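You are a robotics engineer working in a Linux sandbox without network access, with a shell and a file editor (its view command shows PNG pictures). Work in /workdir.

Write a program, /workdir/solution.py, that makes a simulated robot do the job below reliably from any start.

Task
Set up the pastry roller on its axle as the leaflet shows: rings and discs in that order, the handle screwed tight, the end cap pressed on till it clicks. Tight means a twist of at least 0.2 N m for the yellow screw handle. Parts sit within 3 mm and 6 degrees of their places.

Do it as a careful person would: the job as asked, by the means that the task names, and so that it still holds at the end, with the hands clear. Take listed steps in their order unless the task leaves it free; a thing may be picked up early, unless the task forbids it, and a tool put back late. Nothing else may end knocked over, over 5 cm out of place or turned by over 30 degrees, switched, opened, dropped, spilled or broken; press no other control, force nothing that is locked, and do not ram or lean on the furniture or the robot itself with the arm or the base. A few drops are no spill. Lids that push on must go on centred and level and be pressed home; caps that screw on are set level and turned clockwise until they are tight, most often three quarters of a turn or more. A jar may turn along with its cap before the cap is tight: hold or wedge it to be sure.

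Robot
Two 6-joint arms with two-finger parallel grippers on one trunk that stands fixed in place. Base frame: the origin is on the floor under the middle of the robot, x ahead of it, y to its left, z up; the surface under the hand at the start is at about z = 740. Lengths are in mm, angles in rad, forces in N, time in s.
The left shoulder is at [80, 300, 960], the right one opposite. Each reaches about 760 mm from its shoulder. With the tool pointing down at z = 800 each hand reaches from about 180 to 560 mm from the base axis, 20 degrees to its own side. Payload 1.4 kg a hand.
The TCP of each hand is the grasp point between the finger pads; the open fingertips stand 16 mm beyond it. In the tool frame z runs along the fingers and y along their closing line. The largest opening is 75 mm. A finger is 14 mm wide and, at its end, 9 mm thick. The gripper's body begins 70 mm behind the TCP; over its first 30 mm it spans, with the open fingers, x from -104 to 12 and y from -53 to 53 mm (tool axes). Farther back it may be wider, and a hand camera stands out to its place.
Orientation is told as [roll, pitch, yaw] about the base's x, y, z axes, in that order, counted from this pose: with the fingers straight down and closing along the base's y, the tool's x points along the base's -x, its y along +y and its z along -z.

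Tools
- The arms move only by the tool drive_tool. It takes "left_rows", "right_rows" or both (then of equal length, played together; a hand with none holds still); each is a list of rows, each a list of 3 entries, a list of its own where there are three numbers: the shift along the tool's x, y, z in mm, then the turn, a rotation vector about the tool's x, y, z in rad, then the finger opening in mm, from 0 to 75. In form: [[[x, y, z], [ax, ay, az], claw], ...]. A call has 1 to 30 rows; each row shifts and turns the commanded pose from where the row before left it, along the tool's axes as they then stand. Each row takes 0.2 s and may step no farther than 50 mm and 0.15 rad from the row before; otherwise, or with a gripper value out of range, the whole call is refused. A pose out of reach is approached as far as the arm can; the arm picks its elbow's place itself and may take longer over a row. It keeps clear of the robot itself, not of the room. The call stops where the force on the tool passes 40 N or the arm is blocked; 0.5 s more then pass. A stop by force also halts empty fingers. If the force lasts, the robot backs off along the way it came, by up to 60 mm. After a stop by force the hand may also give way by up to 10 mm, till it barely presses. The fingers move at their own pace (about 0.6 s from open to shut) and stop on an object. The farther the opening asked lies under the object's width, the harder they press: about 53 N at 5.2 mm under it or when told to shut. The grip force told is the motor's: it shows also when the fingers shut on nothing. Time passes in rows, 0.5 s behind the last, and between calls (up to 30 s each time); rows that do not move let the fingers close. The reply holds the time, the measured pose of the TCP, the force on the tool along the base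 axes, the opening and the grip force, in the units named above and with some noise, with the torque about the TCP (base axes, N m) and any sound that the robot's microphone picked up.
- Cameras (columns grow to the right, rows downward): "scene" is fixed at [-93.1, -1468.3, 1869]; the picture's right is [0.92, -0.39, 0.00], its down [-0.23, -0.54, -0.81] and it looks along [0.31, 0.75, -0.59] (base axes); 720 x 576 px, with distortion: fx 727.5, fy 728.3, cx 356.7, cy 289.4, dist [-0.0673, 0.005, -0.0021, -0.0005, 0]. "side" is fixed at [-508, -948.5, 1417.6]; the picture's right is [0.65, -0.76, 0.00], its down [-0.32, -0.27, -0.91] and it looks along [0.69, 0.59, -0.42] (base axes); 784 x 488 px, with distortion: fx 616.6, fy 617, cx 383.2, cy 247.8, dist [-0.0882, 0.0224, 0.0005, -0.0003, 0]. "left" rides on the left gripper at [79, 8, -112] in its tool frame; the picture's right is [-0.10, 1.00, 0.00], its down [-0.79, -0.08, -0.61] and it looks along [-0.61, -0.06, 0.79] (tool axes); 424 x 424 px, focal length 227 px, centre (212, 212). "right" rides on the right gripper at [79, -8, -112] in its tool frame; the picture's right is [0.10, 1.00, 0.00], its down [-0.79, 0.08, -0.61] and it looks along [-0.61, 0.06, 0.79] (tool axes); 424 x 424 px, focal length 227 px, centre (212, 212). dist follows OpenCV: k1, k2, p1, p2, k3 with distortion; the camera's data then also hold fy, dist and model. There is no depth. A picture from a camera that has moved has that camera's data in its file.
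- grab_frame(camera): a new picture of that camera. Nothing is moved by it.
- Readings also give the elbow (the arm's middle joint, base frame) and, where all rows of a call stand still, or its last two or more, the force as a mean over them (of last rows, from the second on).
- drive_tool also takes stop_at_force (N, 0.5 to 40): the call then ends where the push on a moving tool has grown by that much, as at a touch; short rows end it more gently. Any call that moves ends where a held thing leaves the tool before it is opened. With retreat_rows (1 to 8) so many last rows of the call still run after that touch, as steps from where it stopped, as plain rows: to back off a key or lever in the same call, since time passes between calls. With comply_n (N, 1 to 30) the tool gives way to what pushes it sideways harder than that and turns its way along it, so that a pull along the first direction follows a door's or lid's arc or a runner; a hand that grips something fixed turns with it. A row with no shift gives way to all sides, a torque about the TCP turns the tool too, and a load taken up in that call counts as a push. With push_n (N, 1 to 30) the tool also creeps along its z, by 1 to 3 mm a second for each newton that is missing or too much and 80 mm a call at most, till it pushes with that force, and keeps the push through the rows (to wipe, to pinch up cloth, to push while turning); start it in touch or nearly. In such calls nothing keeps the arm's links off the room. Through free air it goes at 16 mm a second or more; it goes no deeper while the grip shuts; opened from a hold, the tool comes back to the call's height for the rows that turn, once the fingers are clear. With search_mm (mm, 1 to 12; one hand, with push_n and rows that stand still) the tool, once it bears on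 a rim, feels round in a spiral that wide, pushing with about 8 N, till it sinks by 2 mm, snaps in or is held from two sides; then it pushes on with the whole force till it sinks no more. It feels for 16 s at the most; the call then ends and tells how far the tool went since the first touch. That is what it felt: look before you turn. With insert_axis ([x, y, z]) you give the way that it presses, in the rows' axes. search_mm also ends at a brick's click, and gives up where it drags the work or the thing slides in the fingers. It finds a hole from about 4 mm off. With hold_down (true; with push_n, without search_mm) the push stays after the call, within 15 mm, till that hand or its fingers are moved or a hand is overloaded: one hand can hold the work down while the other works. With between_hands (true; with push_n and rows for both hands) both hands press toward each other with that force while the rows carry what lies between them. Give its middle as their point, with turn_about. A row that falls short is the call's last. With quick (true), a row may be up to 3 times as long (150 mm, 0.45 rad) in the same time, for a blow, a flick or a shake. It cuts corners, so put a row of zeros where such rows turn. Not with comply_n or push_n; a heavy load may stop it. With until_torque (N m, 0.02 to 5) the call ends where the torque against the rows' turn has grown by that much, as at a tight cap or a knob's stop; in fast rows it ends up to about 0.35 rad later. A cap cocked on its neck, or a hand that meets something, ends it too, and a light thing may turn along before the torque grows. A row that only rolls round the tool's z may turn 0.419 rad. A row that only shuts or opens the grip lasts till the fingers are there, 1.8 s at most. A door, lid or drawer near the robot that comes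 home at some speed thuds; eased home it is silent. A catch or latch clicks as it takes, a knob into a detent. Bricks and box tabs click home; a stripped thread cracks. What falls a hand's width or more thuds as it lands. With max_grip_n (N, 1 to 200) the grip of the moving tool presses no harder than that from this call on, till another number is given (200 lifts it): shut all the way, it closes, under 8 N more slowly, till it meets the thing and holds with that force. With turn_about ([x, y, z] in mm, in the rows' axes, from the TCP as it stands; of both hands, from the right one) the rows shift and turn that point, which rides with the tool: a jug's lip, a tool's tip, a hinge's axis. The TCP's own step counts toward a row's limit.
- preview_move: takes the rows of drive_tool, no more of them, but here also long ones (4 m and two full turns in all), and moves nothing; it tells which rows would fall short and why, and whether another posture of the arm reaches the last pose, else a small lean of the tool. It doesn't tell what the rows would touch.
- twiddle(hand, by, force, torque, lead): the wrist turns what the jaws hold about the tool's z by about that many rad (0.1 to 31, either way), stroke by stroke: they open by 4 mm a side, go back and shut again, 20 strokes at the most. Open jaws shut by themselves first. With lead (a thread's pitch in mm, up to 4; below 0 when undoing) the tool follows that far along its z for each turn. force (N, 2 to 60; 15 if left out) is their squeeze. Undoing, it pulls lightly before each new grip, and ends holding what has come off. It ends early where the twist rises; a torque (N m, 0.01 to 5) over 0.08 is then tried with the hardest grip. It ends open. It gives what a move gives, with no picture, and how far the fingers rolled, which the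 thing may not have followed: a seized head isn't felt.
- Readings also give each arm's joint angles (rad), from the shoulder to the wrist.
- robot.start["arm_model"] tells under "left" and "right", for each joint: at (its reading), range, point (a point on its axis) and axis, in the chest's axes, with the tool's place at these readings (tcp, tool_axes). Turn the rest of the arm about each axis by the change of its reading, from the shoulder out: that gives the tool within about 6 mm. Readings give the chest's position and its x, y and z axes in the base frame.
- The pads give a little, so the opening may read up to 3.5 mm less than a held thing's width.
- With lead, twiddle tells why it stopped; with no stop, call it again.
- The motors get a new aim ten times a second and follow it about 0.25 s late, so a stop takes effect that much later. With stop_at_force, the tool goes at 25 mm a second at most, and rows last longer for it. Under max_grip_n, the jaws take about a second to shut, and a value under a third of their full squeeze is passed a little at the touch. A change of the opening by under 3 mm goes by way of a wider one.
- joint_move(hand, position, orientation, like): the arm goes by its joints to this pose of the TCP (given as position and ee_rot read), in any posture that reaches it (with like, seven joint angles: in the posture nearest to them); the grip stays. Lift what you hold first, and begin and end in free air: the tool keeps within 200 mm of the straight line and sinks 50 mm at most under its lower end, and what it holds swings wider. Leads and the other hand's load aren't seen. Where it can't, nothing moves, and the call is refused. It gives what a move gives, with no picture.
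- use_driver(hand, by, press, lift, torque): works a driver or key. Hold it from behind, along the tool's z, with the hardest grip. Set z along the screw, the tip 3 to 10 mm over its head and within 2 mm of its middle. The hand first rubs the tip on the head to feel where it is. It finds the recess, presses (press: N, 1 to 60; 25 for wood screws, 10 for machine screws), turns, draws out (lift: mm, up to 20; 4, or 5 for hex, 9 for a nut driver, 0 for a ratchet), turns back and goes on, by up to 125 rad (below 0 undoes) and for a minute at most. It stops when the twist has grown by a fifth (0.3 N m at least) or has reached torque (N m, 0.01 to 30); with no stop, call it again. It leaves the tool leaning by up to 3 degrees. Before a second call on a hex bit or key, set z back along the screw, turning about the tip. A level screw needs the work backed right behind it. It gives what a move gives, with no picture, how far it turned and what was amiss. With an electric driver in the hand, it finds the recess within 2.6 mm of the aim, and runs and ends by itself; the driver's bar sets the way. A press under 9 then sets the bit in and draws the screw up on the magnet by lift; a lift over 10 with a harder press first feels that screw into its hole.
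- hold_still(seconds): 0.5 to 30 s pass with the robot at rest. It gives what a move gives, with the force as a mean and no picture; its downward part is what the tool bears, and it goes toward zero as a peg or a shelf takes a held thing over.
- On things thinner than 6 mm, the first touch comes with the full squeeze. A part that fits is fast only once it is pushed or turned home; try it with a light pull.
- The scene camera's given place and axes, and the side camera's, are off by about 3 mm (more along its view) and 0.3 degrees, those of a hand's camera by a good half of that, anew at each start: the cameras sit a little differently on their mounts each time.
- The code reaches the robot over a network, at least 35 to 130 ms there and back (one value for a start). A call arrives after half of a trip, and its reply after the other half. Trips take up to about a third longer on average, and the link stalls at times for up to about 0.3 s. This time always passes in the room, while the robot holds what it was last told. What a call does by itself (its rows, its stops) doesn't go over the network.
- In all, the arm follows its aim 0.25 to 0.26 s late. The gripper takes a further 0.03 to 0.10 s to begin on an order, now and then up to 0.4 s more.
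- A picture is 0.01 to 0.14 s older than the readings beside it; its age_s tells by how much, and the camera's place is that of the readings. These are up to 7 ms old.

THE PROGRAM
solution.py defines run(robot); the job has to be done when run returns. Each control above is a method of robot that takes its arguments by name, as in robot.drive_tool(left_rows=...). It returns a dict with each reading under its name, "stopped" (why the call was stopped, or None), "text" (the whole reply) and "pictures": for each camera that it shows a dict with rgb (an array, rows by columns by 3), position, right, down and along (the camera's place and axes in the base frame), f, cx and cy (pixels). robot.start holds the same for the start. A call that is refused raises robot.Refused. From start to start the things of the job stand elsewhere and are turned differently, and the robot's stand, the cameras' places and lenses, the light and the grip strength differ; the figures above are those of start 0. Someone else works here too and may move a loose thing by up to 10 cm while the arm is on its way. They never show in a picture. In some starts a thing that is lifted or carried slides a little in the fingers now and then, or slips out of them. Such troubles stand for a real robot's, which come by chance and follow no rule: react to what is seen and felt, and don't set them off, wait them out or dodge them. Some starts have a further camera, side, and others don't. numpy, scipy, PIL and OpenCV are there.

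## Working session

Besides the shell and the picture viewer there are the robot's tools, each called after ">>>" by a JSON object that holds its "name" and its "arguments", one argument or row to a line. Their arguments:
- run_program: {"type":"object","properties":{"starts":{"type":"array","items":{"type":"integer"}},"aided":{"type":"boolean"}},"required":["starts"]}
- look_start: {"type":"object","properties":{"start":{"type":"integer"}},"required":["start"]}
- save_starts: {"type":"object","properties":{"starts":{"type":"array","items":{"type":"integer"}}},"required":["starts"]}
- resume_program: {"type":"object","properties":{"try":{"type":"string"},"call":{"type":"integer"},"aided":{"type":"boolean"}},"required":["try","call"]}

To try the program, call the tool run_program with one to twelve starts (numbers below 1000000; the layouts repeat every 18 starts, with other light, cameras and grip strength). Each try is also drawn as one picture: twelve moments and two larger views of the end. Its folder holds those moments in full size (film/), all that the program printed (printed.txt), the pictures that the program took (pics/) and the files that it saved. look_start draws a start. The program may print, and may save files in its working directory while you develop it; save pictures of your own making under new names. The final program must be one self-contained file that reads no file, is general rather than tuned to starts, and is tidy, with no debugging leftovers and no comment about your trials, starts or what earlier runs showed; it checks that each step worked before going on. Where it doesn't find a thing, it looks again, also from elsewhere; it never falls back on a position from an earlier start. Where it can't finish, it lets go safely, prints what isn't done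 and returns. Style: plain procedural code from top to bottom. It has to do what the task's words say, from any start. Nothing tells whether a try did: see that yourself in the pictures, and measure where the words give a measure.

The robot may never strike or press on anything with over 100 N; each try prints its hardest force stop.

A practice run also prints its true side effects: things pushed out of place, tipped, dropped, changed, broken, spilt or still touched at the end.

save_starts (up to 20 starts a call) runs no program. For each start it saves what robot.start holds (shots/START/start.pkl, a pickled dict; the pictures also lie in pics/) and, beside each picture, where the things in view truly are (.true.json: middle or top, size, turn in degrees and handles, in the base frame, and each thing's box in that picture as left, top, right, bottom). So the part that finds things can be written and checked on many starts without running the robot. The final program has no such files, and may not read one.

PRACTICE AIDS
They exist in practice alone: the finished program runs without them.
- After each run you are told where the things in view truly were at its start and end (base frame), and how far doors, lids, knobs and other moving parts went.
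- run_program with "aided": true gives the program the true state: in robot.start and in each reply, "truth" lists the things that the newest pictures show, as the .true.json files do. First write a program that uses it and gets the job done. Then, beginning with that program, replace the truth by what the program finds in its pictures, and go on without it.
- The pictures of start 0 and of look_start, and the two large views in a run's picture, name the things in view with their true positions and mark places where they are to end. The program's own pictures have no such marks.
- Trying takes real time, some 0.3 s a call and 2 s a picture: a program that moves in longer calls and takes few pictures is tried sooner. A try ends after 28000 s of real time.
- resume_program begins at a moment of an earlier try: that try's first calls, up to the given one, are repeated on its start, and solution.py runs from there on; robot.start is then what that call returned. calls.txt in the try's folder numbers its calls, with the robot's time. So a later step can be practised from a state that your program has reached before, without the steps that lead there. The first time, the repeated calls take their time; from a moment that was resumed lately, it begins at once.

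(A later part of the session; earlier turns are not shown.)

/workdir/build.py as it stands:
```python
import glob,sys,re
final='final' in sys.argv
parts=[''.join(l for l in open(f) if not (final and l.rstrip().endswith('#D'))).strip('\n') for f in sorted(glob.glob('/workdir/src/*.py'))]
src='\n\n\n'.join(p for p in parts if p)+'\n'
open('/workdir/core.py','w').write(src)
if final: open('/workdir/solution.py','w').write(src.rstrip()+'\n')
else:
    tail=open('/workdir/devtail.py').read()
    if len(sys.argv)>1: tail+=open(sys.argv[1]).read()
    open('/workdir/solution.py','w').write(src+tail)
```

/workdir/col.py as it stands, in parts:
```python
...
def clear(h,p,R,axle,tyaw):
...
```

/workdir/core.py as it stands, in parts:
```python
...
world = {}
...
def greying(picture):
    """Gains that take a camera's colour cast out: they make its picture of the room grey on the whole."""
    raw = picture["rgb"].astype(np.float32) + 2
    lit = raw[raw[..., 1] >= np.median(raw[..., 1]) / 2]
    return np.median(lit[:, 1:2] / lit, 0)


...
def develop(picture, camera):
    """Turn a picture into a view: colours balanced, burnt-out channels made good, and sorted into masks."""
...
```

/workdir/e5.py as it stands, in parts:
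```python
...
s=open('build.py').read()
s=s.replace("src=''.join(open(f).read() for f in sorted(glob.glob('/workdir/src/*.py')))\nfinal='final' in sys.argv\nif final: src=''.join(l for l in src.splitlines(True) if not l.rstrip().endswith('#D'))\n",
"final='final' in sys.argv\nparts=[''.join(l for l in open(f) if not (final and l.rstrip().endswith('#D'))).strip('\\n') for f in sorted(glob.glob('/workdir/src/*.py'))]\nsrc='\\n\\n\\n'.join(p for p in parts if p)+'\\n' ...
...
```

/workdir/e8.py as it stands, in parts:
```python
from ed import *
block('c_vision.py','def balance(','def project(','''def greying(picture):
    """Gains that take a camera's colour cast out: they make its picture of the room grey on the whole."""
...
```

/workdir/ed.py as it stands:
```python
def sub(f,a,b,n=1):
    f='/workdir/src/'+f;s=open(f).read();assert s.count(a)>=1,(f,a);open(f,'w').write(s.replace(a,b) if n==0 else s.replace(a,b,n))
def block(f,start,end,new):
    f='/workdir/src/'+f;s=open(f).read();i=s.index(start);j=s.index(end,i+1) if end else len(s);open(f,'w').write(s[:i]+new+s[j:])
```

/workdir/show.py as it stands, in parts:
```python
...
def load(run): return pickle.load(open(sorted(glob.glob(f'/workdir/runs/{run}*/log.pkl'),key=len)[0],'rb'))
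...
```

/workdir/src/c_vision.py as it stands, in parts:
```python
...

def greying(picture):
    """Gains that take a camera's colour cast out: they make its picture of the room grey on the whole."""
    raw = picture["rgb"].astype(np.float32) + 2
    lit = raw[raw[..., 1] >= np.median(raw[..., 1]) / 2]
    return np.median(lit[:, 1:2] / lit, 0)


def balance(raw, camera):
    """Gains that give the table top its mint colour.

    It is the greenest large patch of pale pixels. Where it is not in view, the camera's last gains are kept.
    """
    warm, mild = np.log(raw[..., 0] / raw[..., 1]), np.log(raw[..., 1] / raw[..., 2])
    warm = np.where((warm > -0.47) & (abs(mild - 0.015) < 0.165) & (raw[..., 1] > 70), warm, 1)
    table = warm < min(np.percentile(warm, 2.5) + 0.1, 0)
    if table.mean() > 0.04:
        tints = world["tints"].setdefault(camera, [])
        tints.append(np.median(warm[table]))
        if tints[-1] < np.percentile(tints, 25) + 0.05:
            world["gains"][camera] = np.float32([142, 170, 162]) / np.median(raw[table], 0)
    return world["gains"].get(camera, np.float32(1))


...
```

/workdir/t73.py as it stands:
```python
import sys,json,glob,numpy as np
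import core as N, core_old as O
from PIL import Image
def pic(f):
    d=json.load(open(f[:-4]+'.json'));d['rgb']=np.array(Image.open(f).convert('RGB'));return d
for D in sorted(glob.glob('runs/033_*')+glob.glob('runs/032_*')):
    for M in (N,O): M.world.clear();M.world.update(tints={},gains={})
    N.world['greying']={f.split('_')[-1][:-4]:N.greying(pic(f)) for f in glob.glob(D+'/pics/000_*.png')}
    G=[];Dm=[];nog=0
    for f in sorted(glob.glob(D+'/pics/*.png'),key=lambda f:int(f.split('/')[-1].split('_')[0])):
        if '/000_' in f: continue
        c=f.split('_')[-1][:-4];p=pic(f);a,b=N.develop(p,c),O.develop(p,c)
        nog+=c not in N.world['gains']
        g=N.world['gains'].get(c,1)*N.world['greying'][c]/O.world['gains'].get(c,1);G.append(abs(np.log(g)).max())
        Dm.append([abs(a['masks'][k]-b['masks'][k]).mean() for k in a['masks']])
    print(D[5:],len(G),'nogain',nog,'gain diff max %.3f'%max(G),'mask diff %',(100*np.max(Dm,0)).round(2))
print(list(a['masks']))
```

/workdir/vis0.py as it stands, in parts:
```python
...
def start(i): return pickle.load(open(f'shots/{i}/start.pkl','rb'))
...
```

View /workdir/v/a.png

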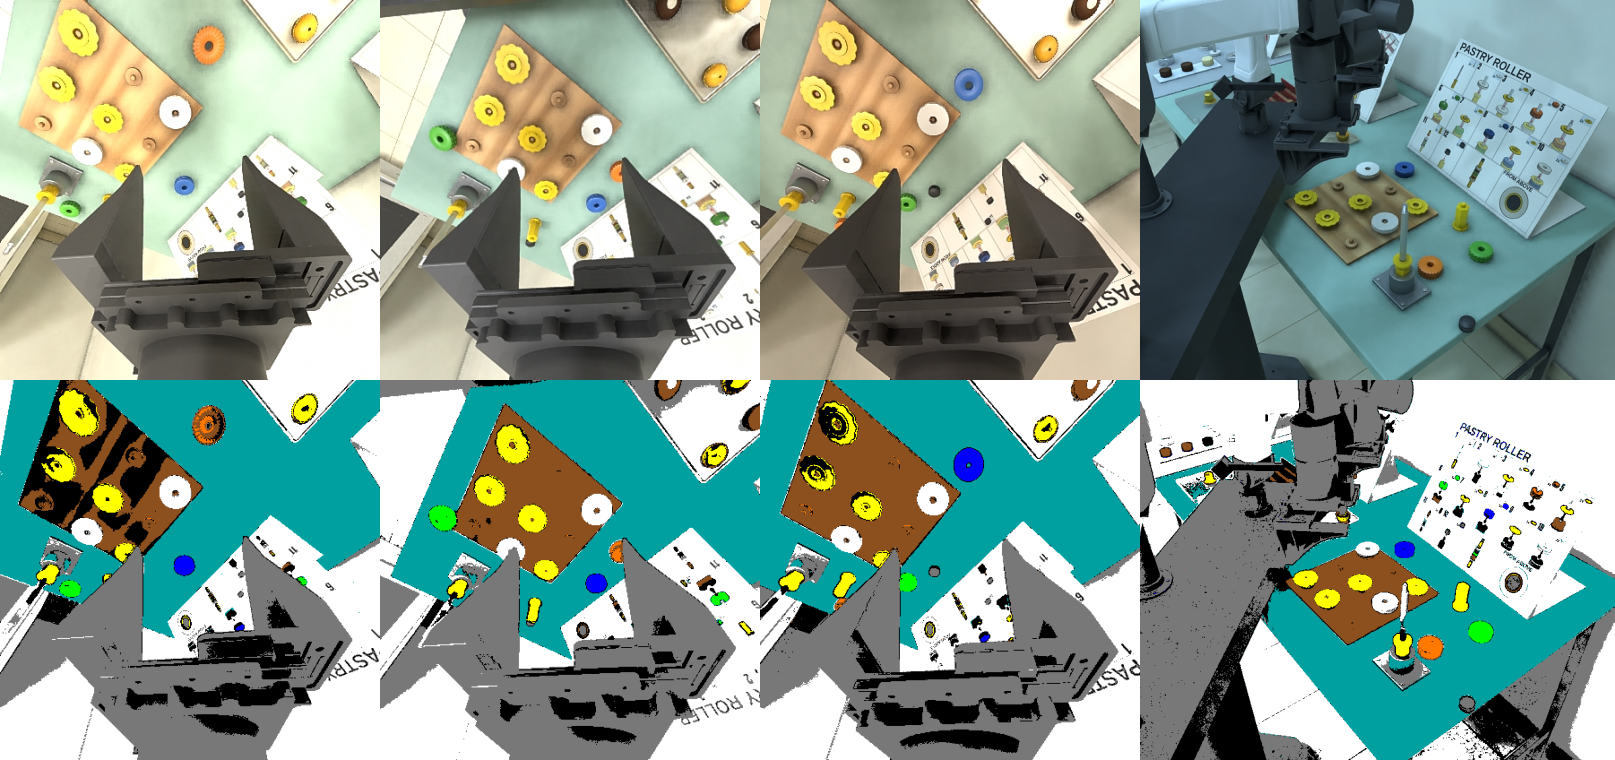

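```bash
cd /workdir; cat devtail.py; cat > t76.py <<'E'
# typical balanced colours of the things
import glob,json,numpy as np
from core import *
from PIL import Image
def pic(f):
    d=json.load(open(f[:-4]+'.json'));d['rgb']=np.array(Image.open(f).convert('RGB'));return d
C={}
for D in sorted(glob.glob('runs/033_*')):
    world.clear();world.update(tints={},gains={},greying={'right':greying(pic(D+'/pics/000_right.png'))})
    for f in sorted(glob.glob(D+'/pics/*_right.png'))[1:30:2]:
        p=pic(f);v=develop(p,'right')
        if world['gains']['right'][1]<1.1: continue
        for k in ('wood','orange','yellow','green','blue'):
            m=cv2.erode(v['masks'][k],np.ones((5,5)))>0;C.setdefault(k,[]).append(v['image'][m][::7])
for k,c in C.items():
    c=np.vstack(c);print(k,np.percentile(c,[10,50,90],0).round().tolist(),'warm',np.percentile(np.log(c[:,0]/c[:,1]),[10,50,90]).round(2),'mild',np.percentile(np.log(c[:,1]/c[:,2]),[10,50,90]).round(2))
E
python3 t76.py
```

```text
import pickle as _pk, time as _time, traceback as _tb
_LOG=[];_CALLS=[];_STD=['clock','chest position','chest axes','truth']+[h+'_'+k for h in SIDE for k in ('position','ee_rot','wrist_force','ft_torque','width','gripper_force','joint angles','elbow')]
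class _Logged:
    def __init__(s,r): s.r=r;s.Refused=r.Refused;s.start=r.start;s.n=0
    def __getattr__(s,name):
        def call(**kw):
            r=getattr(s.r,name)(**kw);s.n+=1
            if name=='grab_frame':
                c=kw['camera'];say(' [%d] picture'%s.n,c)
                _LOG.append(dict(n=s.n,cam=c,picture=dict(r['pictures'][c]),truth=r.get('truth'),state=_pk.dumps((arms,world))))
            else:
                x=[l for l in r['text'].split('\n') if l and l.split(':')[0] not in _STD and 'joints allow' not in l and 'mean force' not in l]
                if x or r['stopped']: say(' [%d] NOTE'%s.n,x or r['stopped'])
            s.last=r;_CALLS.append((s.n,name,kw,r['text']))
            return r
        return call
def _wrap(body):
    def run(robot):
        SAY[0]=open('say.txt','w');t=_time.time();r=_Logged(robot)
        try: body(r)
        except Exception: say(_tb.format_exc());print(_tb.format_exc()[-400:])
        finally:
            _pk.dump(dict(log=_LOG,calls=_CALLS,truth=robot.start.get('truth'),state=(arms,world)),open('log.pkl','wb'));say('calls',r.n,'real',_time.time()-t,'cpu',_time.process_time())
    return run
def _save(name,robot): _pk.dump((arms,world),open('%s.pkl'%name,'wb'));say('SAVED',name,'at call',robot.n)
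def _load(name):
    a,w=_pk.load(open('/workdir/runs/%s.pkl'%name,'rb'));arms.clear();arms.update(a);world.clear();world.update({'heard':'',**w})
def _load_at(run,n):
    e=[e for e in _pk.load(open('/workdir/runs/%s/log.pkl'%run,'rb'))['log'] if e['n']==n][0]
    a,w=_pk.loads(e['state']);arms.clear();arms.update(a);world.clear();world.update(w)
if 'run' in globals(): run=_wrap(run)
wood [[138.0, 105.0, 71.0], [177.0, 137.0, 97.0], [212.0, 169.0, 124.0]] warm [0.21 0.25 0.3 ] mild [0.29 0.34 0.4 ]
orange [[114.0, 60.0, 20.0], [175.0, 92.0, 35.0], [237.0, 130.0, 59.0]] warm [0.58 0.63 0.69] mild [0.69 0.93 1.24]
yellow [[145.0, 119.0, 19.0], [225.0, 192.0, 42.0], [259.0, 222.0, 63.0]] warm [0.14 0.16 0.19] mild [1.15 1.53 1.98]
green [[41.0, 80.0, 29.0], [85.0, 154.0, 65.0], [108.0, 193.0, 86.0]] warm [-0.69 -0.61 -0.51] mild [0.68 0.87 1.03]
blue [[32.0, 53.0, 93.0], [59.0, 93.0, 161.0], [75.0, 112.0, 194.0]] warm [-0.54 -0.45 -0.33] mild [-0.6  -0.56 -0.48]
```

```bash
cd /workdir; cat > t77.py <<'E'
import glob,json,numpy as np,re,pickle
from PIL import Image
r=pickle.load(open('cams.pkl','rb'));out={0:[],1:[],2:[]}
for row in r[r[:,0]>=1000]:
    if row[4]==0: continue
    G=np.array(Image.open('shots/%d/pics/000_%s.png'%(row[0],('scene','side','left','right')[int(row[1])])).convert('RGB'))[...,1]+2.
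    out[min(2,int(row[1]))].append(row[4]*np.percentile(G,[50,60,70,80,90]))
for k,o in out.items(): print(k,np.percentile(o,[0,5,50,95,100],0).round().T.tolist())
E
python3 t77.py
```

```text
0 [[139.0, 145.0, 160.0, 177.0, 187.0], [160.0, 166.0, 175.0, 193.0, 206.0], [173.0, 177.0, 189.0, 212.0, 222.0], [186.0, 190.0, 206.0, 226.0, 234.0], [208.0, 210.0, 223.0, 242.0, 248.0]]
1 [[128.0, 156.0, 173.0, 194.0, 207.0], [161.0, 173.0, 187.0, 208.0, 225.0], [172.0, 183.0, 203.0, 220.0, 234.0], [181.0, 191.0, 214.0, 228.0, 247.0], [198.0, 207.0, 224.0, 242.0, 262.0]]
2 [[140.0, 148.0, 159.0, 169.0, 176.0], [157.0, 164.0, 172.0, 183.0, 190.0], [172.0, 175.0, 183.0, 199.0, 208.0], [178.0, 185.0, 198.0, 226.0, 240.0], [178.0, 204.0, 223.0, 248.0, 258.0]]
```

```bash
cd /workdir; cat > e9.py <<'E'
from ed import *
block('c_vision.py','def greying(','def balance(','''def greying(picture):
    """Gains that undo a camera's colour cast and exposure: they make its picture of the room mid grey on the whole."""
    raw = picture["rgb"].astype(np.float32) + 2
    level = np.median(raw[..., 1])
    lit = raw[raw[..., 1] >= level / 2]
    return np.median(lit[:, 1:2] / lit, 0) * 162 / level


''')
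sub('c_vision.py','(raw[..., 1] > 70), warm, 1)','(raw[..., 1] > 80), warm, 1)')
E
python3 e9.py; python3 - <<'E'
import pickle,numpy as np
modes={1000:'over',1008:'over',1009:'under',1010:'blur',1011:'noise',1012:'blue',1013:'overwarm'}
keys={tuple(np.round(pickle.load(open(f'/workdir/shots/{k}/start.pkl','rb'))['pictures']['scene']['position'],1).tolist()):m for k,m in modes.items()}
open('/workdir/x10.py','w').write('''
_MODES=%r
def _distort(mode,pic,level):
    x=pic['rgb'].astype(np.float32);rng=np.random.default_rng(int(x.sum())%%9999)
    if mode=='over': x*=235/level
    if mode=='overwarm': x*=215/level*np.float32([1.12,1,0.92])
    if mode=='under': x=x*70/level+rng.normal(0,0.9,x.shape)
    if mode=='blur': x=cv2.GaussianBlur(x,(0,0),1.0)
    if mode=='noise': x+=rng.normal(0,3,x.shape)
    if mode=='blue': x*=np.float32([0.78,1,1.17])
    return {**pic,'rgb':np.uint8(np.clip(np.round(x),0,255))}
class _Bent:
    def __init__(s,r):
        s.r=r;s.Refused=r.Refused;P=r.start['pictures']
        s.mode=_MODES.get(tuple(np.round(P['scene']['position'],1).tolist()));print('mode',s.mode)
        s.level={c:np.median(p['rgb'][...,1]) for c,p in P.items()}
        s.start={**r.start,'pictures':{c:_distort(s.mode,p,s.level[c]) for c,p in P.items()}}
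    def grab_frame(s,camera):
        r=s.r.grab_frame(camera=camera);return {**r,'pictures':{camera:_distort(s.mode,r['pictures'][camera],s.level[camera])}}
    def __getattr__(s,n): return getattr(s.r,n)
_plain=run
def run(robot): _plain(_Bent(robot))
'''%keys)
print(keys)
E
python3 build.py x10.py; python3 t73.py 2>&1 | cut -c1-120 | awk 'NR%3==0'; python3 -c "import solution"
```

```text
{(96.1, -1181.0, 1662.9): 'over', (119.6, -1102.5, 1757.4): 'over', (647.4, -499.6, 1513.6): 'under', (698.3, -416.2, 1631.1): 'blur', (877.1, -854.2, 1716.4): 'noise', (-140.8, -1042.1, 1981.1): 'blue', (473.2, -744.0, 1407.6): 'overwarm'}
032_start151 92 nogain 0 gain diff max 0.010 mask diff % [0.11 0.02 0.   0.01 0.46 1.02 0.28 0.14 0.18]
032_start154 74 nogain 0 gain diff max 0.011 mask diff % [0.05 0.04 0.   0.01 0.44 0.86 0.33 0.17 0.26]
032_start157 81 nogain 0 gain diff max 0.033 mask diff % [0.04 0.01 0.01 0.02 0.38 1.14 0.66 0.2  0.21]
032_start160 76 nogain 0 gain diff max 0.010 mask diff % [0.07 0.03 0.   0.02 0.63 1.36 0.27 0.24 0.25]
033_start163 84 nogain 0 gain diff max 0.060 mask diff % [0.05 0.03 0.01 0.01 1.54 1.81 1.01 0.66 0.51]
033_start166 84 nogain 0 gain diff max 0.008 mask diff % [0.05 0.01 0.   0.   0.92 1.2  0.24 0.09 0.2 ]
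033_start169 93 nogain 0 gain diff max 0.010 mask diff % [0.07 0.02 0.02 0.03 0.69 1.43 0.24 0.17 0.16]
033_start172 72 nogain 0 gain diff max 0.007 mask diff % [0.03 0.01 0.   0.   0.92 0.92 0.1  0.13 0.1 ]
```

>>> {"name": "run_program", "arguments": {
  "starts": [168,169,1076,1077,1074,1000,1008,1009,1010,1011,1012,1013],
  "aided": true
}}

```text
start 168: the program ran to its end; ended at 780 s after 380 calls; force stops 0; side effects: none; picture: runs/040_start168/film.png
truly, at the start (base frame, mm): white guide ring middle [419.0, -217.0, 761.0], turned -90.0 degrees; yellow fluted disc middle [334.0, -44.0, 761.0], turned -90.0 degrees; orange ribbed ring middle [565.0, -438.0, 749.0], turned -6.0 degrees; yellow fluted disc middle [420.0, -131.0, 761.0], turned -90.0 degrees; green dotted ring middle [462.0, -485.0, 749.0], turned -100.0 degrees; yellow fluted disc middle [505.0, -217.0, 761.0], turned -90.0 degrees; blue grooved ring middle [469.0, -328.0, 749.0], turned 156.0 degrees; yellow fluted disc middle [334.0, -130.0, 761.0], turned -90.0 degrees; white guide ring middle [506.0, -45.0, 761.0], turned -90.0 degrees; yellow screw handle middle [377.0, -478.0, 772.0], turned 165.0 degrees; black end cap middle [629.0, -477.0, 749.0], turned -90.0 degrees; roller axle middle [388.0, -382.0, 844.0], turned -90.0 degrees; clear gift box middle [383.0, 328.0, 758.0], turned -90.0 degrees; yellow pineapple cookie middle [326.0, 176.0, 757.0], turned -90.0 degrees; brown cocoa cookie middle [392.0, 176.0, 757.0], turned -90.0 degrees; brown cocoa cookie middle [326.0, 110.0, 757.0], turned -90.0 degrees
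truly, at the end (base frame, mm): white guide ring middle [388.0, -382.0, 923.0], turned -142.0 degrees; yellow fluted disc middle [388.0, -382.0, 913.0], turned -154.0 degrees; orange ribbed ring middle [388.0, -382.0, 843.0], turned -7.0 degrees; yellow fluted disc middle [388.0, -382.0, 829.0], turned -129.0 degrees; green dotted ring middle [388.0, -382.0, 871.0], turned -92.0 degrees; yellow fluted disc middle [388.0, -382.0, 885.0], turned -153.0 degrees; blue grooved ring middle [388.0, -382.0, 899.0], turned 141.0 degrees; yellow fluted disc middle [388.0, -382.0, 857.0], turned -152.0 degrees; white guide ring middle [388.0, -382.0, 819.0], turned -136.0 degrees; yellow screw handle middle [388.0, -382.0, 960.0], turned 149.0 degrees; black end cap middle [388.0, -382.0, 992.0], turned -87.0 degrees; roller axle middle [388.0, -382.0, 844.0], turned -92.0 degrees; clear gift box middle [383.0, 328.0, 758.0], turned -90.0 degrees; yellow pineapple cookie middle [326.0, 176.0, 757.0], turned -90.0 degrees; red divider strip middle [517.0, 423.0, 760.0], turned -90.0 degrees
mode None
The roller is set up.

start 169: the program ran to its end; ended at 1093 s after 576 calls; force stops 0; side effects: none; picture: runs/040_start169/film.png
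truly, at the start (base frame, mm): white guide ring middle [479.0, -29.0, 761.0], turned -48.0 degrees; yellow fluted disc middle [300.0, 41.0, 761.0], turned -48.0 degrees; orange ribbed ring middle [710.0, -29.0, 749.0], turned 80.0 degrees; yellow fluted disc middle [421.0, 35.0, 761.0], turned -48.0 degrees; green dotted ring middle [581.0, -67.0, 749.0], turned 28.0 degrees; yellow fluted disc middle [542.0, 28.0, 761.0], turned -48.0 degrees; blue grooved ring middle [286.0, 166.0, 749.0], turned -138.0 degrees; yellow fluted disc middle [357.0, -23.0, 761.0], turned -48.0 degrees; white guide ring middle [427.0, 156.0, 761.0], turned -48.0 degrees; yellow screw handle middle [564.0, 201.0, 772.0], turned -72.0 degrees; black end cap middle [523.0, -252.0, 749.0], turned -42.0 degrees; brown cocoa cookie middle [153.0, 167.0, 757.0], turned -45.0 degrees; yellow pineapple cookie middle [199.0, 214.0, 757.0], turned -45.0 degrees; brown cocoa cookie middle [246.0, 260.0, 757.0], turned -45.0 degrees; yellow pineapple cookie middle [106.0, 214.0, 757.0], turned -45.0 degrees; brown cocoa cookie middle [153.0, 260.0, 757.0], turned -45.0 degrees
truly, at the end (base frame, mm): white guide ring middle [544.0, -137.0, 819.0], turned -38.0 degrees; yellow fluted disc middle [545.0, -137.0, 829.0], turned -121.0 degrees; orange ribbed ring middle [545.0, -137.0, 843.0], turned 89.0 degrees; yellow fluted disc middle [545.0, -137.0, 885.0], turned -93.0 degrees; green dotted ring middle [544.0, -137.0, 871.0], turned 26.0 degrees; yellow fluted disc middle [544.0, -137.0, 857.0], turned -31.0 degrees; blue grooved ring middle [544.0, -137.0, 899.0], turned 169.0 degrees; yellow fluted disc middle [544.0, -137.0, 913.0], turned -93.0 degrees; white guide ring middle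 [544.0, -137.0, 923.0], turned -78.0 degrees; yellow screw handle middle [544.0, -137.0, 960.0], turned -79.0 degrees; black end cap middle [544.0, -137.0, 993.0], turned -29.0 degrees; leaflet middle [310.0, 661.0, 873.0], turned -45.0 degrees; brown cocoa cookie middle [293.0, 400.0, 757.0], turned -45.0 degrees; yellow pineapple cookie middle [246.0, 354.0, 757.0], turned -45.0 degrees; red divider strip middle [113.0, 570.0, 760.0], turned -45.0 degrees; red divider strip middle [89.0, 546.0, 760.0], turned -45.0 degrees
mode None
The roller is set up.

start 1076: the program ran to its end; ended at 1004 s after 449 calls; force stops 0; side effects: none; picture: runs/040_start1076/film.png
truly, at the start (base frame, mm): white guide ring middle [412.0, 31.0, 761.0], turned -48.0 degrees; yellow fluted disc middle [233.0, 101.0, 761.0], turned -48.0 degrees; orange ribbed ring middle [272.0, 283.0, 749.0], turned -75.0 degrees; yellow fluted disc middle [355.0, 95.0, 761.0], turned -48.0 degrees; green dotted ring middle [567.0, -91.0, 749.0], turned -149.0 degrees; yellow fluted disc middle [476.0, 89.0, 761.0], turned -48.0 degrees; blue grooved ring middle [538.0, 207.0, 749.0], turned -132.0 degrees; yellow fluted disc middle [291.0, 37.0, 761.0], turned -48.0 degrees; white guide ring middle [361.0, 216.0, 761.0], turned -48.0 degrees; yellow screw handle middle [557.0, 15.0, 772.0], turned 65.0 degrees; black end cap middle [619.0, -29.0, 749.0], turned 129.0 degrees; roller axle middle [474.0, -66.0, 844.0], turned -45.0 degrees; wooden peg board middle [355.0, 95.0, 751.0], turned -48.0 degrees; brown cocoa cookie middle [175.0, 331.0, 757.0], turned -45.0 degrees; yellow pineapple cookie middle [269.0, 424.0, 757.0], turned -45.0 degrees; yellow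 pineapple cookie middle [129.0, 284.0, 757.0], turned -45.0 degrees
truly, at the end (base frame, mm): white guide ring middle [473.0, -67.0, 819.0], turned -89.0 degrees; yellow fluted disc middle [473.0, -67.0, 857.0], turned -103.0 degrees; orange ribbed ring middle [473.0, -67.0, 843.0], turned -109.0 degrees; yellow fluted disc middle [473.0, -67.0, 885.0], turned -74.0 degrees; green dotted ring middle [474.0, -66.0, 871.0], turned -129.0 degrees; yellow fluted disc middle [473.0, -66.0, 913.0], turned -82.0 degrees; blue grooved ring middle [474.0, -67.0, 899.0], turned -159.0 degrees; yellow fluted disc middle [473.0, -66.0, 829.0], turned -73.0 degrees; white guide ring middle [473.0, -66.0, 923.0], turned -78.0 degrees; yellow screw handle middle [474.0, -66.0, 960.0], turned 151.0 degrees; black end cap middle [474.0, -66.0, 993.0], turned 108.0 degrees; brown cocoa cookie middle [222.0, 471.0, 757.0], turned -45.0 degrees; yellow pineapple cookie middle [175.0, 424.0, 757.0], turned -45.0 degrees; yellow pineapple cookie middle [269.0, 424.0, 757.0], turned -45.0 degrees; white sugar cookie middle [129.0, 378.0, 757.0], turned -45.0 degrees; brown cocoa cookie middle [175.0, 331.0, 757.0], turned -45.0 degrees
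mode None
The roller is set up.

start 1077: the program ran to its end; ended at 1046 s after 484 calls; force stops 0; side effects: none; picture: runs/040_start1077/film.png
truly, at the start (base frame, mm): white guide ring middle [389.0, 120.0, 761.0], turned -44.0 degrees; yellow fluted disc middle [205.0, 178.0, 761.0], turned -44.0 degrees; orange ribbed ring middle [489.0, 18.0, 749.0], turned 46.0 degrees; yellow fluted disc middle [327.0, 180.0, 761.0], turned -44.0 degrees; green dotted ring middle [586.0, 73.0, 749.0], turned 112.0 degrees; yellow fluted disc middle [449.0, 182.0, 761.0], turned -44.0 degrees; blue grooved ring middle [411.0, 332.0, 749.0], turned 136.0 degrees; yellow fluted disc middle [267.0, 118.0, 761.0], turned -44.0 degrees; white guide ring middle [325.0, 302.0, 761.0], turned -44.0 degrees; yellow screw handle middle [546.0, 153.0, 772.0], turned -138.0 degrees; black end cap middle [558.0, -103.0, 749.0], turned 47.0 degrees; roller axle middle [438.0, -31.0, 844.0], turned -45.0 degrees; wooden peg board middle [327.0, 180.0, 751.0], turned -44.0 degrees; brown cocoa cookie middle [140.0, 366.0, 757.0], turned -45.0 degrees; long cookie tray middle [117.0, 390.0, 744.0], turned -45.0 degrees; yellow pineapple cookie middle [233.0, 460.0, 757.0], turned -45.0 degrees
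truly, at the end (base frame, mm): white guide ring middle [438.0, -31.0, 923.0], turned -90.0 degrees; yellow fluted disc middle [438.0, -31.0, 913.0], turned -132.0 degrees; orange ribbed ring middle [438.0, -31.0, 843.0], turned 126.0 degrees; yellow fluted disc middle [438.0, -31.0, 857.0], turned -59.0 degrees; green dotted ring middle [438.0, -31.0, 871.0], turned 101.0 degrees; yellow fluted disc middle [439.0, -32.0, 885.0], turned -88.0 degrees; blue grooved ring middle [438.0, -31.0, 899.0], turned 88.0 degrees; yellow fluted disc middle [438.0, -31.0, 829.0], turned -97.0 degrees; white guide ring middle [439.0, -31.0, 819.0], turned -81.0 degrees; yellow screw handle middle [438.0, -31.0, 960.0], turned -128.0 degrees; black end cap middle [438.0, -31.0, 992.0], turned 60.0 degrees; yellow pineapple cookie middle [233.0, 460.0, 757.0], turned -45.0 degrees; brown cocoa cookie middle [187.0, 506.0, 757.0], turned -45.0 degrees; yellow pineapple cookie middle [140.0, 460.0, 757.0], turned -45.0 degrees; brown cocoa cookie middle [140.0, 366.0, 757.0], turned -45.0 degrees; long cookie tray middle [117.0, 390.0, 744.0], turned -45.0 degrees
mode None
The roller is set up.

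start 1074: the program ran to its end; ended at 966 s after 428 calls; force stops 0; side effects: none; picture: runs/040_start1074/film.png
truly, at the start (base frame, mm): white guide ring middle [414.0, 127.0, 761.0], turned -45.0 degrees; yellow fluted disc middle [232.0, 188.0, 761.0], turned -45.0 degrees; orange ribbed ring middle [610.0, 38.0, 749.0], turned -37.0 degrees; yellow fluted disc middle [354.0, 188.0, 761.0], turned -45.0 degrees; green dotted ring middle [547.0, 216.0, 749.0], turned 65.0 degrees; yellow fluted disc middle [475.0, 188.0, 761.0], turned -45.0 degrees; blue grooved ring middle [307.0, 376.0, 749.0], turned -148.0 degrees; yellow fluted disc middle [293.0, 127.0, 761.0], turned -45.0 degrees; white guide ring middle [354.0, 310.0, 761.0], turned -45.0 degrees; yellow screw handle middle [523.0, 79.0, 772.0], turned -8.0 degrees; black end cap middle [523.0, 287.0, 749.0], turned 162.0 degrees; brown cocoa cookie middle [175.0, 402.0, 757.0], turned -45.0 degrees; yellow pineapple cookie middle [269.0, 495.0, 757.0], turned -45.0 degrees; wooden peg board middle [354.0, 188.0, 751.0], turned -45.0 degrees; yellow pineapple cookie middle [129.0, 355.0, 757.0], turned -45.0 degrees; roller axle middle [474.0, 4.0, 844.0], turned -45.0 degrees
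truly, at the end (base frame, mm): white guide ring middle [473.0, 4.0, 819.0], turned -91.0 degrees; yellow fluted disc middle [473.0, 4.0, 885.0], turned -162.0 degrees; orange ribbed ring middle [474.0, 4.0, 843.0], turned -55.0 degrees; yellow fluted disc middle [474.0, 4.0, 857.0], turned -79.0 degrees; green dotted ring middle [474.0, 4.0, 871.0], turned 44.0 degrees; yellow fluted disc middle [473.0, 4.0, 829.0], turned -32.0 degrees; blue grooved ring middle [474.0, 4.0, 899.0], turned -153.0 degrees; yellow fluted disc middle [473.0, 4.0, 913.0], turned -78.0 degrees; white guide ring middle [473.0, 4.0, 923.0], turned -87.0 degrees; yellow screw handle middle [474.0, 4.0, 960.0], turned 25.0 degrees; black end cap middle [474.0, 4.0, 993.0], turned 128.0 degrees; yellow pineapple cookie middle [175.0, 495.0, 757.0], turned -45.0 degrees; brown cocoa cookie middle [175.0, 402.0, 757.0], turned -45.0 degrees; yellow pineapple cookie middle [269.0, 495.0, 757.0], turned -45.0 degrees; white sugar cookie middle [129.0, 448.0, 757.0], turned -45.0 degrees; brown cocoa cookie middle [222.0, 542.0, 757.0], turned -45.0 degrees
mode None
The roller is set up.

start 1000: the program ran to its end; ended at 761 s after 325 calls; force stops 0; side effects: none; picture: runs/040_start1000/film.png
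truly, at the start (base frame, mm): white guide ring middle [410.0, -378.0, 761.0], turned -87.0 degrees; yellow fluted disc middle [315.0, -211.0, 761.0], turned -87.0 degrees; orange ribbed ring middle [492.0, -525.0, 749.0], turned -9.0 degrees; yellow fluted disc middle [406.0, -292.0, 761.0], turned -87.0 degrees; green dotted ring middle [612.0, -474.0, 749.0], turned -64.0 degrees; yellow fluted disc middle [496.0, -373.0, 761.0], turned -87.0 degrees; blue grooved ring middle [425.0, -91.0, 749.0], turned 30.0 degrees; yellow fluted disc middle [320.0, -296.0, 761.0], turned -87.0 degrees; white guide ring middle [487.0, -202.0, 761.0], turned -87.0 degrees; yellow screw handle middle [606.0, -241.0, 772.0], turned 105.0 degrees; black end cap middle [601.0, -295.0, 749.0], turned -109.0 degrees; roller axle middle [388.0, -482.0, 844.0], turned -90.0 degrees; clear gift box middle [383.0, 228.0, 758.0], turned -90.0 degrees; wooden peg board middle [406.0, -292.0, 751.0], turned -87.0 degrees; red divider strip middle [517.0, 323.0, 760.0], turned -90.0 degrees; yellow pineapple cookie middle [326.0, 76.0, 757.0], turned -90.0 degrees
truly, at the end (base frame, mm): white guide ring middle [388.0, -483.0, 922.0], turned -84.0 degrees; yellow fluted disc middle [388.0, -482.0, 857.0], turned -164.0 degrees; orange ribbed ring middle [387.0, -482.0, 843.0], turned -39.0 degrees; yellow fluted disc middle [388.0, -482.0, 884.0], turned -104.0 degrees; green dotted ring middle [388.0, -482.0, 870.0], turned -76.0 degrees; yellow fluted disc middle [388.0, -482.0, 912.0], turned -75.0 degrees; blue grooved ring middle [388.0, -482.0, 898.0], turned -30.0 degrees; yellow fluted disc middle [388.0, -482.0, 829.0], turned -138.0 degrees; white guide ring middle [387.0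, -482.0, 819.0], turned -158.0 degrees; yellow screw handle middle [606.0, -241.0, 772.0], turned 105.0 degrees; black end cap middle [601.0, -295.0, 749.0], turned -109.0 degrees; roller axle middle [388.0, -482.0, 844.0], turned -90.0 degrees; wooden peg board middle [406.0, -292.0, 751.0], turned -87.0 degrees; clear gift box middle [383.0, 228.0, 758.0], turned -90.0 degrees
mode over
Not finished: the white guide ring is not to be found. Still to go on: white guide ring, screw handle, end cap.

start 1008: the program ran to its end; ended at 799 s after 431 calls; force stops 0; side effects: none; picture: runs/040_start1008/film.png
truly, at the start (base frame, mm): white guide ring middle [401.0, -313.0, 761.0], turned -94.0 degrees; yellow fluted disc middle [328.0, -135.0, 761.0], turned -94.0 degrees; orange ribbed ring middle [521.0, -450.0, 749.0], turned -167.0 degrees; yellow fluted disc middle [407.0, -227.0, 761.0], turned -94.0 degrees; green dotted ring middle [475.0, -41.0, 749.0], turned 1.0 degrees; yellow fluted disc middle [487.0, -320.0, 761.0], turned -94.0 degrees; blue grooved ring middle [320.0, -406.0, 749.0], turned 18.0 degrees; yellow fluted disc middle [322.0, -221.0, 761.0], turned -94.0 degrees; white guide ring middle [500.0, -148.0, 761.0], turned -94.0 degrees; yellow screw handle middle [624.0, -367.0, 772.0], turned 151.0 degrees; black end cap middle [489.0, -537.0, 749.0], turned -15.0 degrees; clear gift box middle [383.0, 278.0, 758.0], turned -90.0 degrees; roller axle middle [388.0, -432.0, 844.0], turned -90.0 degrees; yellow pineapple cookie middle [326.0, 126.0, 757.0], turned -90.0 degrees; wooden peg board middle [407.0, -227.0, 751.0], turned -94.0 degrees; brown cocoa cookie middle [392.0, 126.0, 757.0], turned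 -90.0 degrees
truly, at the end (base frame, mm): white guide ring middle [388.0, -432.0, 819.0], turned -131.0 degrees; yellow fluted disc middle [388.0, -432.0, 885.0], turned -158.0 degrees; orange ribbed ring middle [387.0, -432.0, 843.0], turned -152.0 degrees; yellow fluted disc middle [388.0, -432.0, 829.0], turned -131.0 degrees; green dotted ring middle [387.0, -432.0, 871.0], turned -54.0 degrees; yellow fluted disc middle [388.0, -432.0, 857.0], turned -67.0 degrees; blue grooved ring middle [388.0, -432.0, 899.0], turned 28.0 degrees; yellow fluted disc middle [388.0, -432.0, 913.0], turned -158.0 degrees; white guide ring middle [388.0, -432.0, 923.0], turned -146.0 degrees; yellow screw handle middle [388.0, -432.0, 960.0], turned 173.0 degrees; black end cap middle [388.0, -432.0, 993.0], turned -37.0 degrees; roller axle middle [388.0, -432.0, 844.0], turned -91.0 degrees; clear gift box middle [383.0, 278.0, 758.0], turned -90.0 degrees; red divider strip middle [517.0, 373.0, 760.0], turned -90.0 degrees
mode over
The roller is set up.

start 1009: the program ran to its end; ended at 970 s after 435 calls; force stops 0; side effects: none; picture: runs/040_start1009/film.png
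truly, at the start (base frame, mm): white guide ring middle [414.0, 55.0, 761.0], turned -41.0 degrees; yellow fluted disc middle [228.0, 104.0, 761.0], turned -41.0 degrees; orange ribbed ring middle [443.0, 287.0, 749.0], turned 53.0 degrees; yellow fluted disc middle [349.0, 111.0, 761.0], turned -41.0 degrees; green dotted ring middle [336.0, -60.0, 754.0], turned -30.0 degrees; yellow fluted disc middle [471.0, 119.0, 761.0], turned -41.0 degrees; blue grooved ring middle [528.0, 233.0, 749.0], turned -140.0 degrees; yellow fluted disc middle [292.0, 47.0, 761.0], turned -41.0 degrees; white guide ring middle [341.0, 233.0, 761.0], turned -41.0 degrees; yellow screw handle middle [588.0, 70.0, 772.0], turned -118.0 degrees; black end cap middle [660.0, 45.0, 749.0], turned 178.0 degrees; roller axle middle [474.0, -66.0, 844.0], turned -45.0 degrees; brown cocoa cookie middle [175.0, 331.0, 757.0], turned -45.0 degrees; yellow pineapple cookie middle [269.0, 424.0, 757.0], turned -45.0 degrees; yellow pineapple cookie middle [129.0, 284.0, 757.0], turned -45.0 degrees; wooden peg board middle [349.0, 111.0, 751.0], turned -41.0 degrees
truly, at the end (base frame, mm): white guide ring middle [474.0, -66.0, 819.0], turned -29.0 degrees; yellow fluted disc middle [474.0, -67.0, 857.0], turned -171.0 degrees; orange ribbed ring middle [474.0, -67.0, 843.0], turned 28.0 degrees; yellow fluted disc middle [474.0, -67.0, 885.0], turned -89.0 degrees; green dotted ring middle [474.0, -67.0, 871.0], turned -85.0 degrees; yellow fluted disc middle [474.0, -67.0, 913.0], turned -90.0 degrees; blue grooved ring middle [474.0, -67.0, 899.0], turned 156.0 degrees; yellow fluted disc middle [474.0, -67.0, 829.0], turned -87.0 degrees; white guide ring middle [474.0, -67.0, 923.0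], turned -64.0 degrees; yellow screw handle middle [474.0, -66.0, 960.0], turned -93.0 degrees; black end cap middle [474.0, -66.0, 993.0], turned 160.0 degrees; brown cocoa cookie middle [222.0, 471.0, 757.0], turned -45.0 degrees; yellow pineapple cookie middle [175.0, 424.0, 757.0], turned -45.0 degrees; yellow pineapple cookie middle [269.0, 424.0, 757.0], turned -45.0 degrees; white sugar cookie middle [129.0, 378.0, 757.0], turned -45.0 degrees; brown cocoa cookie middle [175.0, 331.0, 757.0], turned -45.0 degrees
mode under
The roller is set up.

start 1010: the program ran to its end; ended at 1073 s after 560 calls; force stops 0; side effects: none; picture: runs/040_start1010/film.png
truly, at the start (base frame, mm): white guide ring middle [455.0, -4.0, 761.0], turned -40.0 degrees; yellow fluted disc middle [268.0, 42.0, 761.0], turned -40.0 degrees; orange ribbed ring middle [716.0, -43.0, 749.0], turned -180.0 degrees; yellow fluted disc middle [389.0, 52.0, 761.0], turned -40.0 degrees; green dotted ring middle [631.0, -115.0, 749.0], turned -90.0 degrees; yellow fluted disc middle [510.0, 62.0, 761.0], turned -40.0 degrees; blue grooved ring middle [520.0, 187.0, 749.0], turned -17.0 degrees; yellow fluted disc middle [333.0, -14.0, 761.0], turned -40.0 degrees; white guide ring middle [380.0, 173.0, 761.0], turned -40.0 degrees; yellow screw handle middle [416.0, 293.0, 772.0], turned 58.0 degrees; black end cap middle [513.0, -174.0, 749.0], turned -75.0 degrees; brown cocoa cookie middle [257.0, 436.0, 757.0], turned -45.0 degrees; yellow pineapple cookie middle [304.0, 389.0, 757.0], turned -45.0 degrees; yellow pineapple cookie middle [211.0, 389.0, 757.0], turned -45.0 degrees; roller axle middle [509.0, -102.0, 844.0], turned -45.0 degrees;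 white sugar cookie middle [164.0, 342.0, 757.0], turned -45.0 degrees
truly, at the end (base frame, mm): white guide ring middle [509.0, -101.0, 819.0], turned -65.0 degrees; yellow fluted disc middle [509.0, -101.0, 885.0], turned -114.0 degrees; orange ribbed ring middle [509.0, -101.0, 843.0], turned -176.0 degrees; yellow fluted disc middle [509.0, -101.0, 829.0], turned -49.0 degrees; green dotted ring middle [509.0, -101.0, 871.0], turned -93.0 degrees; yellow fluted disc middle [509.0, -101.0, 857.0], turned -24.0 degrees; blue grooved ring middle [509.0, -101.0, 899.0], turned -48.0 degrees; yellow fluted disc middle [509.0, -101.0, 913.0], turned -46.0 degrees; white guide ring middle [509.0, -101.0, 923.0], turned -74.0 degrees; yellow screw handle middle [509.0, -102.0, 960.0], turned -10.0 degrees; black end cap middle [509.0, -102.0, 993.0], turned -127.0 degrees; brown cocoa cookie middle [257.0, 436.0, 757.0], turned -45.0 degrees; yellow pineapple cookie middle [211.0, 389.0, 757.0], turned -45.0 degrees; yellow pineapple cookie middle [304.0, 389.0, 757.0], turned -45.0 degrees; white sugar cookie middle [164.0, 342.0, 757.0], turned -45.0 degrees; leaflet middle [275.0, 696.0, 873.0], turned -45.0 degrees
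mode blur
The roller is set up.

start 1011: the program ran to its end; ended at 1107 s after 508 calls; force stops 0; side effects: none; picture: runs/040_start1011/film.png
truly, at the start (base frame, mm): white guide ring middle [442.0, 25.0, 761.0], turned -48.0 degrees; yellow fluted disc middle [263.0, 96.0, 761.0], turned -48.0 degrees; orange ribbed ring middle [519.0, -25.0, 749.0], turned -25.0 degrees; yellow fluted disc middle [385.0, 89.0, 761.0], turned -48.0 degrees; green dotted ring middle [670.0, 55.0, 749.0], turned -82.0 degrees; yellow fluted disc middle [506.0, 83.0, 761.0], turned -48.0 degrees; blue grooved ring middle [400.0, -77.0, 754.0], turned -55.0 degrees; yellow fluted disc middle [321.0, 32.0, 761.0], turned -48.0 degrees; white guide ring middle [392.0, 211.0, 761.0], turned -48.0 degrees; yellow screw handle middle [578.0, -155.0, 772.0], turned -90.0 degrees; black end cap middle [514.0, -210.0, 749.0], turned -32.0 degrees; brown cocoa cookie middle [257.0, 436.0, 757.0], turned -45.0 degrees; yellow pineapple cookie middle [304.0, 389.0, 757.0], turned -45.0 degrees; yellow pineapple cookie middle [211.0, 389.0, 757.0], turned -45.0 degrees; white sugar cookie middle [164.0, 342.0, 757.0], turned -45.0 degrees; leaflet middle [275.0, 696.0, 873.0], turned -45.0 degrees
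truly, at the end (base frame, mm): white guide ring middle [509.0, -102.0, 819.0], turned -94.0 degrees; yellow fluted disc middle [509.0, -102.0, 885.0], turned -114.0 degrees; orange ribbed ring middle [509.0, -102.0, 843.0], turned -3.0 degrees; yellow fluted disc middle [509.0, -102.0, 829.0], turned -85.0 degrees; green dotted ring middle [509.0, -102.0, 871.0], turned -96.0 degrees; yellow fluted disc middle [509.0, -101.0, 913.0], turned -87.0 degrees; blue grooved ring middle [509.0, -102.0, 899.0], turned -20.0 degrees; yellow fluted disc middle [509.0, -102.0, 857.0], turned -91.0 degrees; white guide ring middle [509.0, -101.0, 923.0], turned -96.0 degrees; yellow screw handle middle [509.0, -102.0, 960.0], turned -95.0 degrees; black end cap middle [509.0, -102.0, 993.0], turned -19.0 degrees; brown cocoa cookie middle [257.0, 436.0, 757.0], turned -45.0 degrees; yellow pineapple cookie middle [211.0, 389.0, 757.0], turned -45.0 degrees; white sugar cookie middle [164.0, 342.0, 757.0], turned -45.0 degrees; yellow pineapple cookie middle [304.0, 389.0, 757.0], turned -45.0 degrees; leaflet middle [275.0, 696.0, 873.0], turned -45.0 degrees
mode noise
The roller is set up.

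start 1012: the program ran to its end; ended at 914 s after 432 calls; force stops 0; side effects: none; picture: runs/040_start1012/film.png
truly, at the start (base frame, mm): white guide ring middle [436.0, 2.0, 761.0], turned -91.0 degrees; yellow fluted disc middle [352.0, 175.0, 761.0], turned -91.0 degrees; orange ribbed ring middle [614.0, -83.0, 749.0], turned 44.0 degrees; yellow fluted disc middle [437.0, 88.0, 761.0], turned -91.0 degrees; green dotted ring middle [584.0, 94.0, 749.0], turned -162.0 degrees; yellow fluted disc middle [522.0, 1.0, 761.0], turned -91.0 degrees; blue grooved ring middle [604.0, 187.0, 749.0], turned -92.0 degrees; yellow fluted disc middle [351.0, 89.0, 761.0], turned -91.0 degrees; white guide ring middle [524.0, 173.0, 761.0], turned -91.0 degrees; yellow screw handle middle [270.0, 23.0, 772.0], turned 89.0 degrees; black end cap middle [472.0, -199.0, 749.0], turned 97.0 degrees; roller axle middle [388.0, -132.0, 844.0], turned -90.0 degrees; wooden peg board middle [437.0, 88.0, 751.0], turned -91.0 degrees; brown cocoa cookie middle [326.0, 360.0, 757.0], turned -90.0 degrees; yellow pineapple cookie middle [392.0, 360.0, 757.0], turned -90.0 degrees; brown cocoa cookie middle [458.0, 360.0, 757.0], turned -90.0 degrees
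truly, at the end (base frame, mm): white guide ring middle [388.0, -132.0, 819.0], turned -104.0 degrees; yellow fluted disc middle [388.0, -132.0, 857.0], turned -112.0 degrees; orange ribbed ring middle [388.0, -132.0, 843.0], turned 46.0 degrees; yellow fluted disc middle [388.0, -132.0, 885.0], turned -99.0 degrees; green dotted ring middle [388.0, -132.0, 871.0], turned 158.0 degrees; yellow fluted disc middle [388.0, -132.0, 913.0], turned -99.0 degrees; blue grooved ring middle [388.0, -132.0, 899.0], turned -132.0 degrees; yellow fluted disc middle [388.0, -132.0, 829.0], turned -113.0 degrees; white guide ring middle [388.0, -132.0, 923.0], turned -101.0 degrees; yellow screw handle middle [388.0, -132.0, 960.0], turned 94.0 degrees; black end cap middle [388.0, -132.0, 993.0], turned 101.0 degrees; yellow pineapple cookie middle [326.0, 426.0, 757.0], turned -90.0 degrees; brown cocoa cookie middle [326.0, 360.0, 757.0], turned -90.0 degrees; brown cocoa cookie middle [392.0, 426.0, 757.0], turned -90.0 degrees; yellow pineapple cookie middle [392.0, 360.0, 757.0], turned -90.0 degrees; clear gift box middle [383.0, 578.0, 758.0], turned -90.0 degrees
mode blue
The roller is set up.

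start 1013: the program ran to its end; ended at 405 s after 172 calls; force stops 0; side effects: none; picture: runs/040_start1013/film.png
truly, at the start (base frame, mm): white guide ring middle [427.0, 0.0, 761.0], turned -45.0 degrees; yellow fluted disc middle [244.0, 61.0, 761.0], turned -45.0 degrees; orange ribbed ring middle [449.0, -141.0, 749.0], turned -163.0 degrees; yellow fluted disc middle [366.0, 61.0, 761.0], turned -45.0 degrees; green dotted ring middle [672.0, -44.0, 749.0], turned 24.0 degrees; yellow fluted disc middle [487.0, 61.0, 761.0], turned -45.0 degrees; blue grooved ring middle [564.0, 22.0, 749.0], turned 110.0 degrees; yellow fluted disc middle [305.0, 0.0, 761.0], turned -45.0 degrees; white guide ring middle [365.0, 183.0, 761.0], turned -45.0 degrees; yellow screw handle middle [599.0, -91.0, 772.0], turned -43.0 degrees; black end cap middle [547.0, 220.0, 749.0], turned -137.0 degrees; wooden peg board middle [366.0, 61.0, 751.0], turned -45.0 degrees; roller axle middle [509.0, -102.0, 844.0], turned -45.0 degrees; brown cocoa cookie middle [117.0, 202.0, 757.0], turned -45.0 degrees; yellow pineapple cookie middle [164.0, 249.0, 757.0], turned -45.0 degrees; brown cocoa cookie middle [211.0, 296.0, 757.0], turned -45.0 degrees
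truly, at the end (base frame, mm): white guide ring middle [509.0, -102.0, 819.0], turned -31.0 degrees; yellow fluted disc middle [243.0, 61.0, 761.0], turned -45.0 degrees; orange ribbed ring middle [509.0, -101.0, 843.0], turned -172.0 degrees; yellow fluted disc middle [365.0, 61.0, 761.0], turned -45.0 degrees; green dotted ring middle [672.0, -44.0, 749.0], turned 24.0 degrees; yellow fluted disc middle [509.0, -102.0, 857.0], turned -21.0 degrees; blue grooved ring middle [564.0, 22.0, 749.0], turned 110.0 degrees; yellow fluted disc middle [509.0, -102.0, 829.0], turned -83.0 degrees; white guide ring middle [365.0, 183.0, 761.0], turned -45.0 degrees; yellow screw handle middle [599.0, -91.0, 772.0], turned -43.0 degrees; black end cap middle [547.0, 220.0, 749.0], turned -137.0 degrees; brown cocoa cookie middle [257.0, 436.0, 757.0], turned -45.0 degrees; yellow pineapple cookie middle [211.0, 389.0, 757.0], turned -45.0 degrees; yellow pineapple cookie middle [304.0, 389.0, 757.0], turned -45.0 degrees; white sugar cookie middle [164.0, 342.0, 757.0], turned -45.0 degrees; brown cocoa cookie middle [211.0, 296.0, 757.0], turned -45.0 degrees
mode overwarm
Not finished: the left hand's camera does not find the board and the axle. Still to go on: green ring, fluted disc, blue ring, fluted disc, white guide ring, screw handle, end cap.
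```

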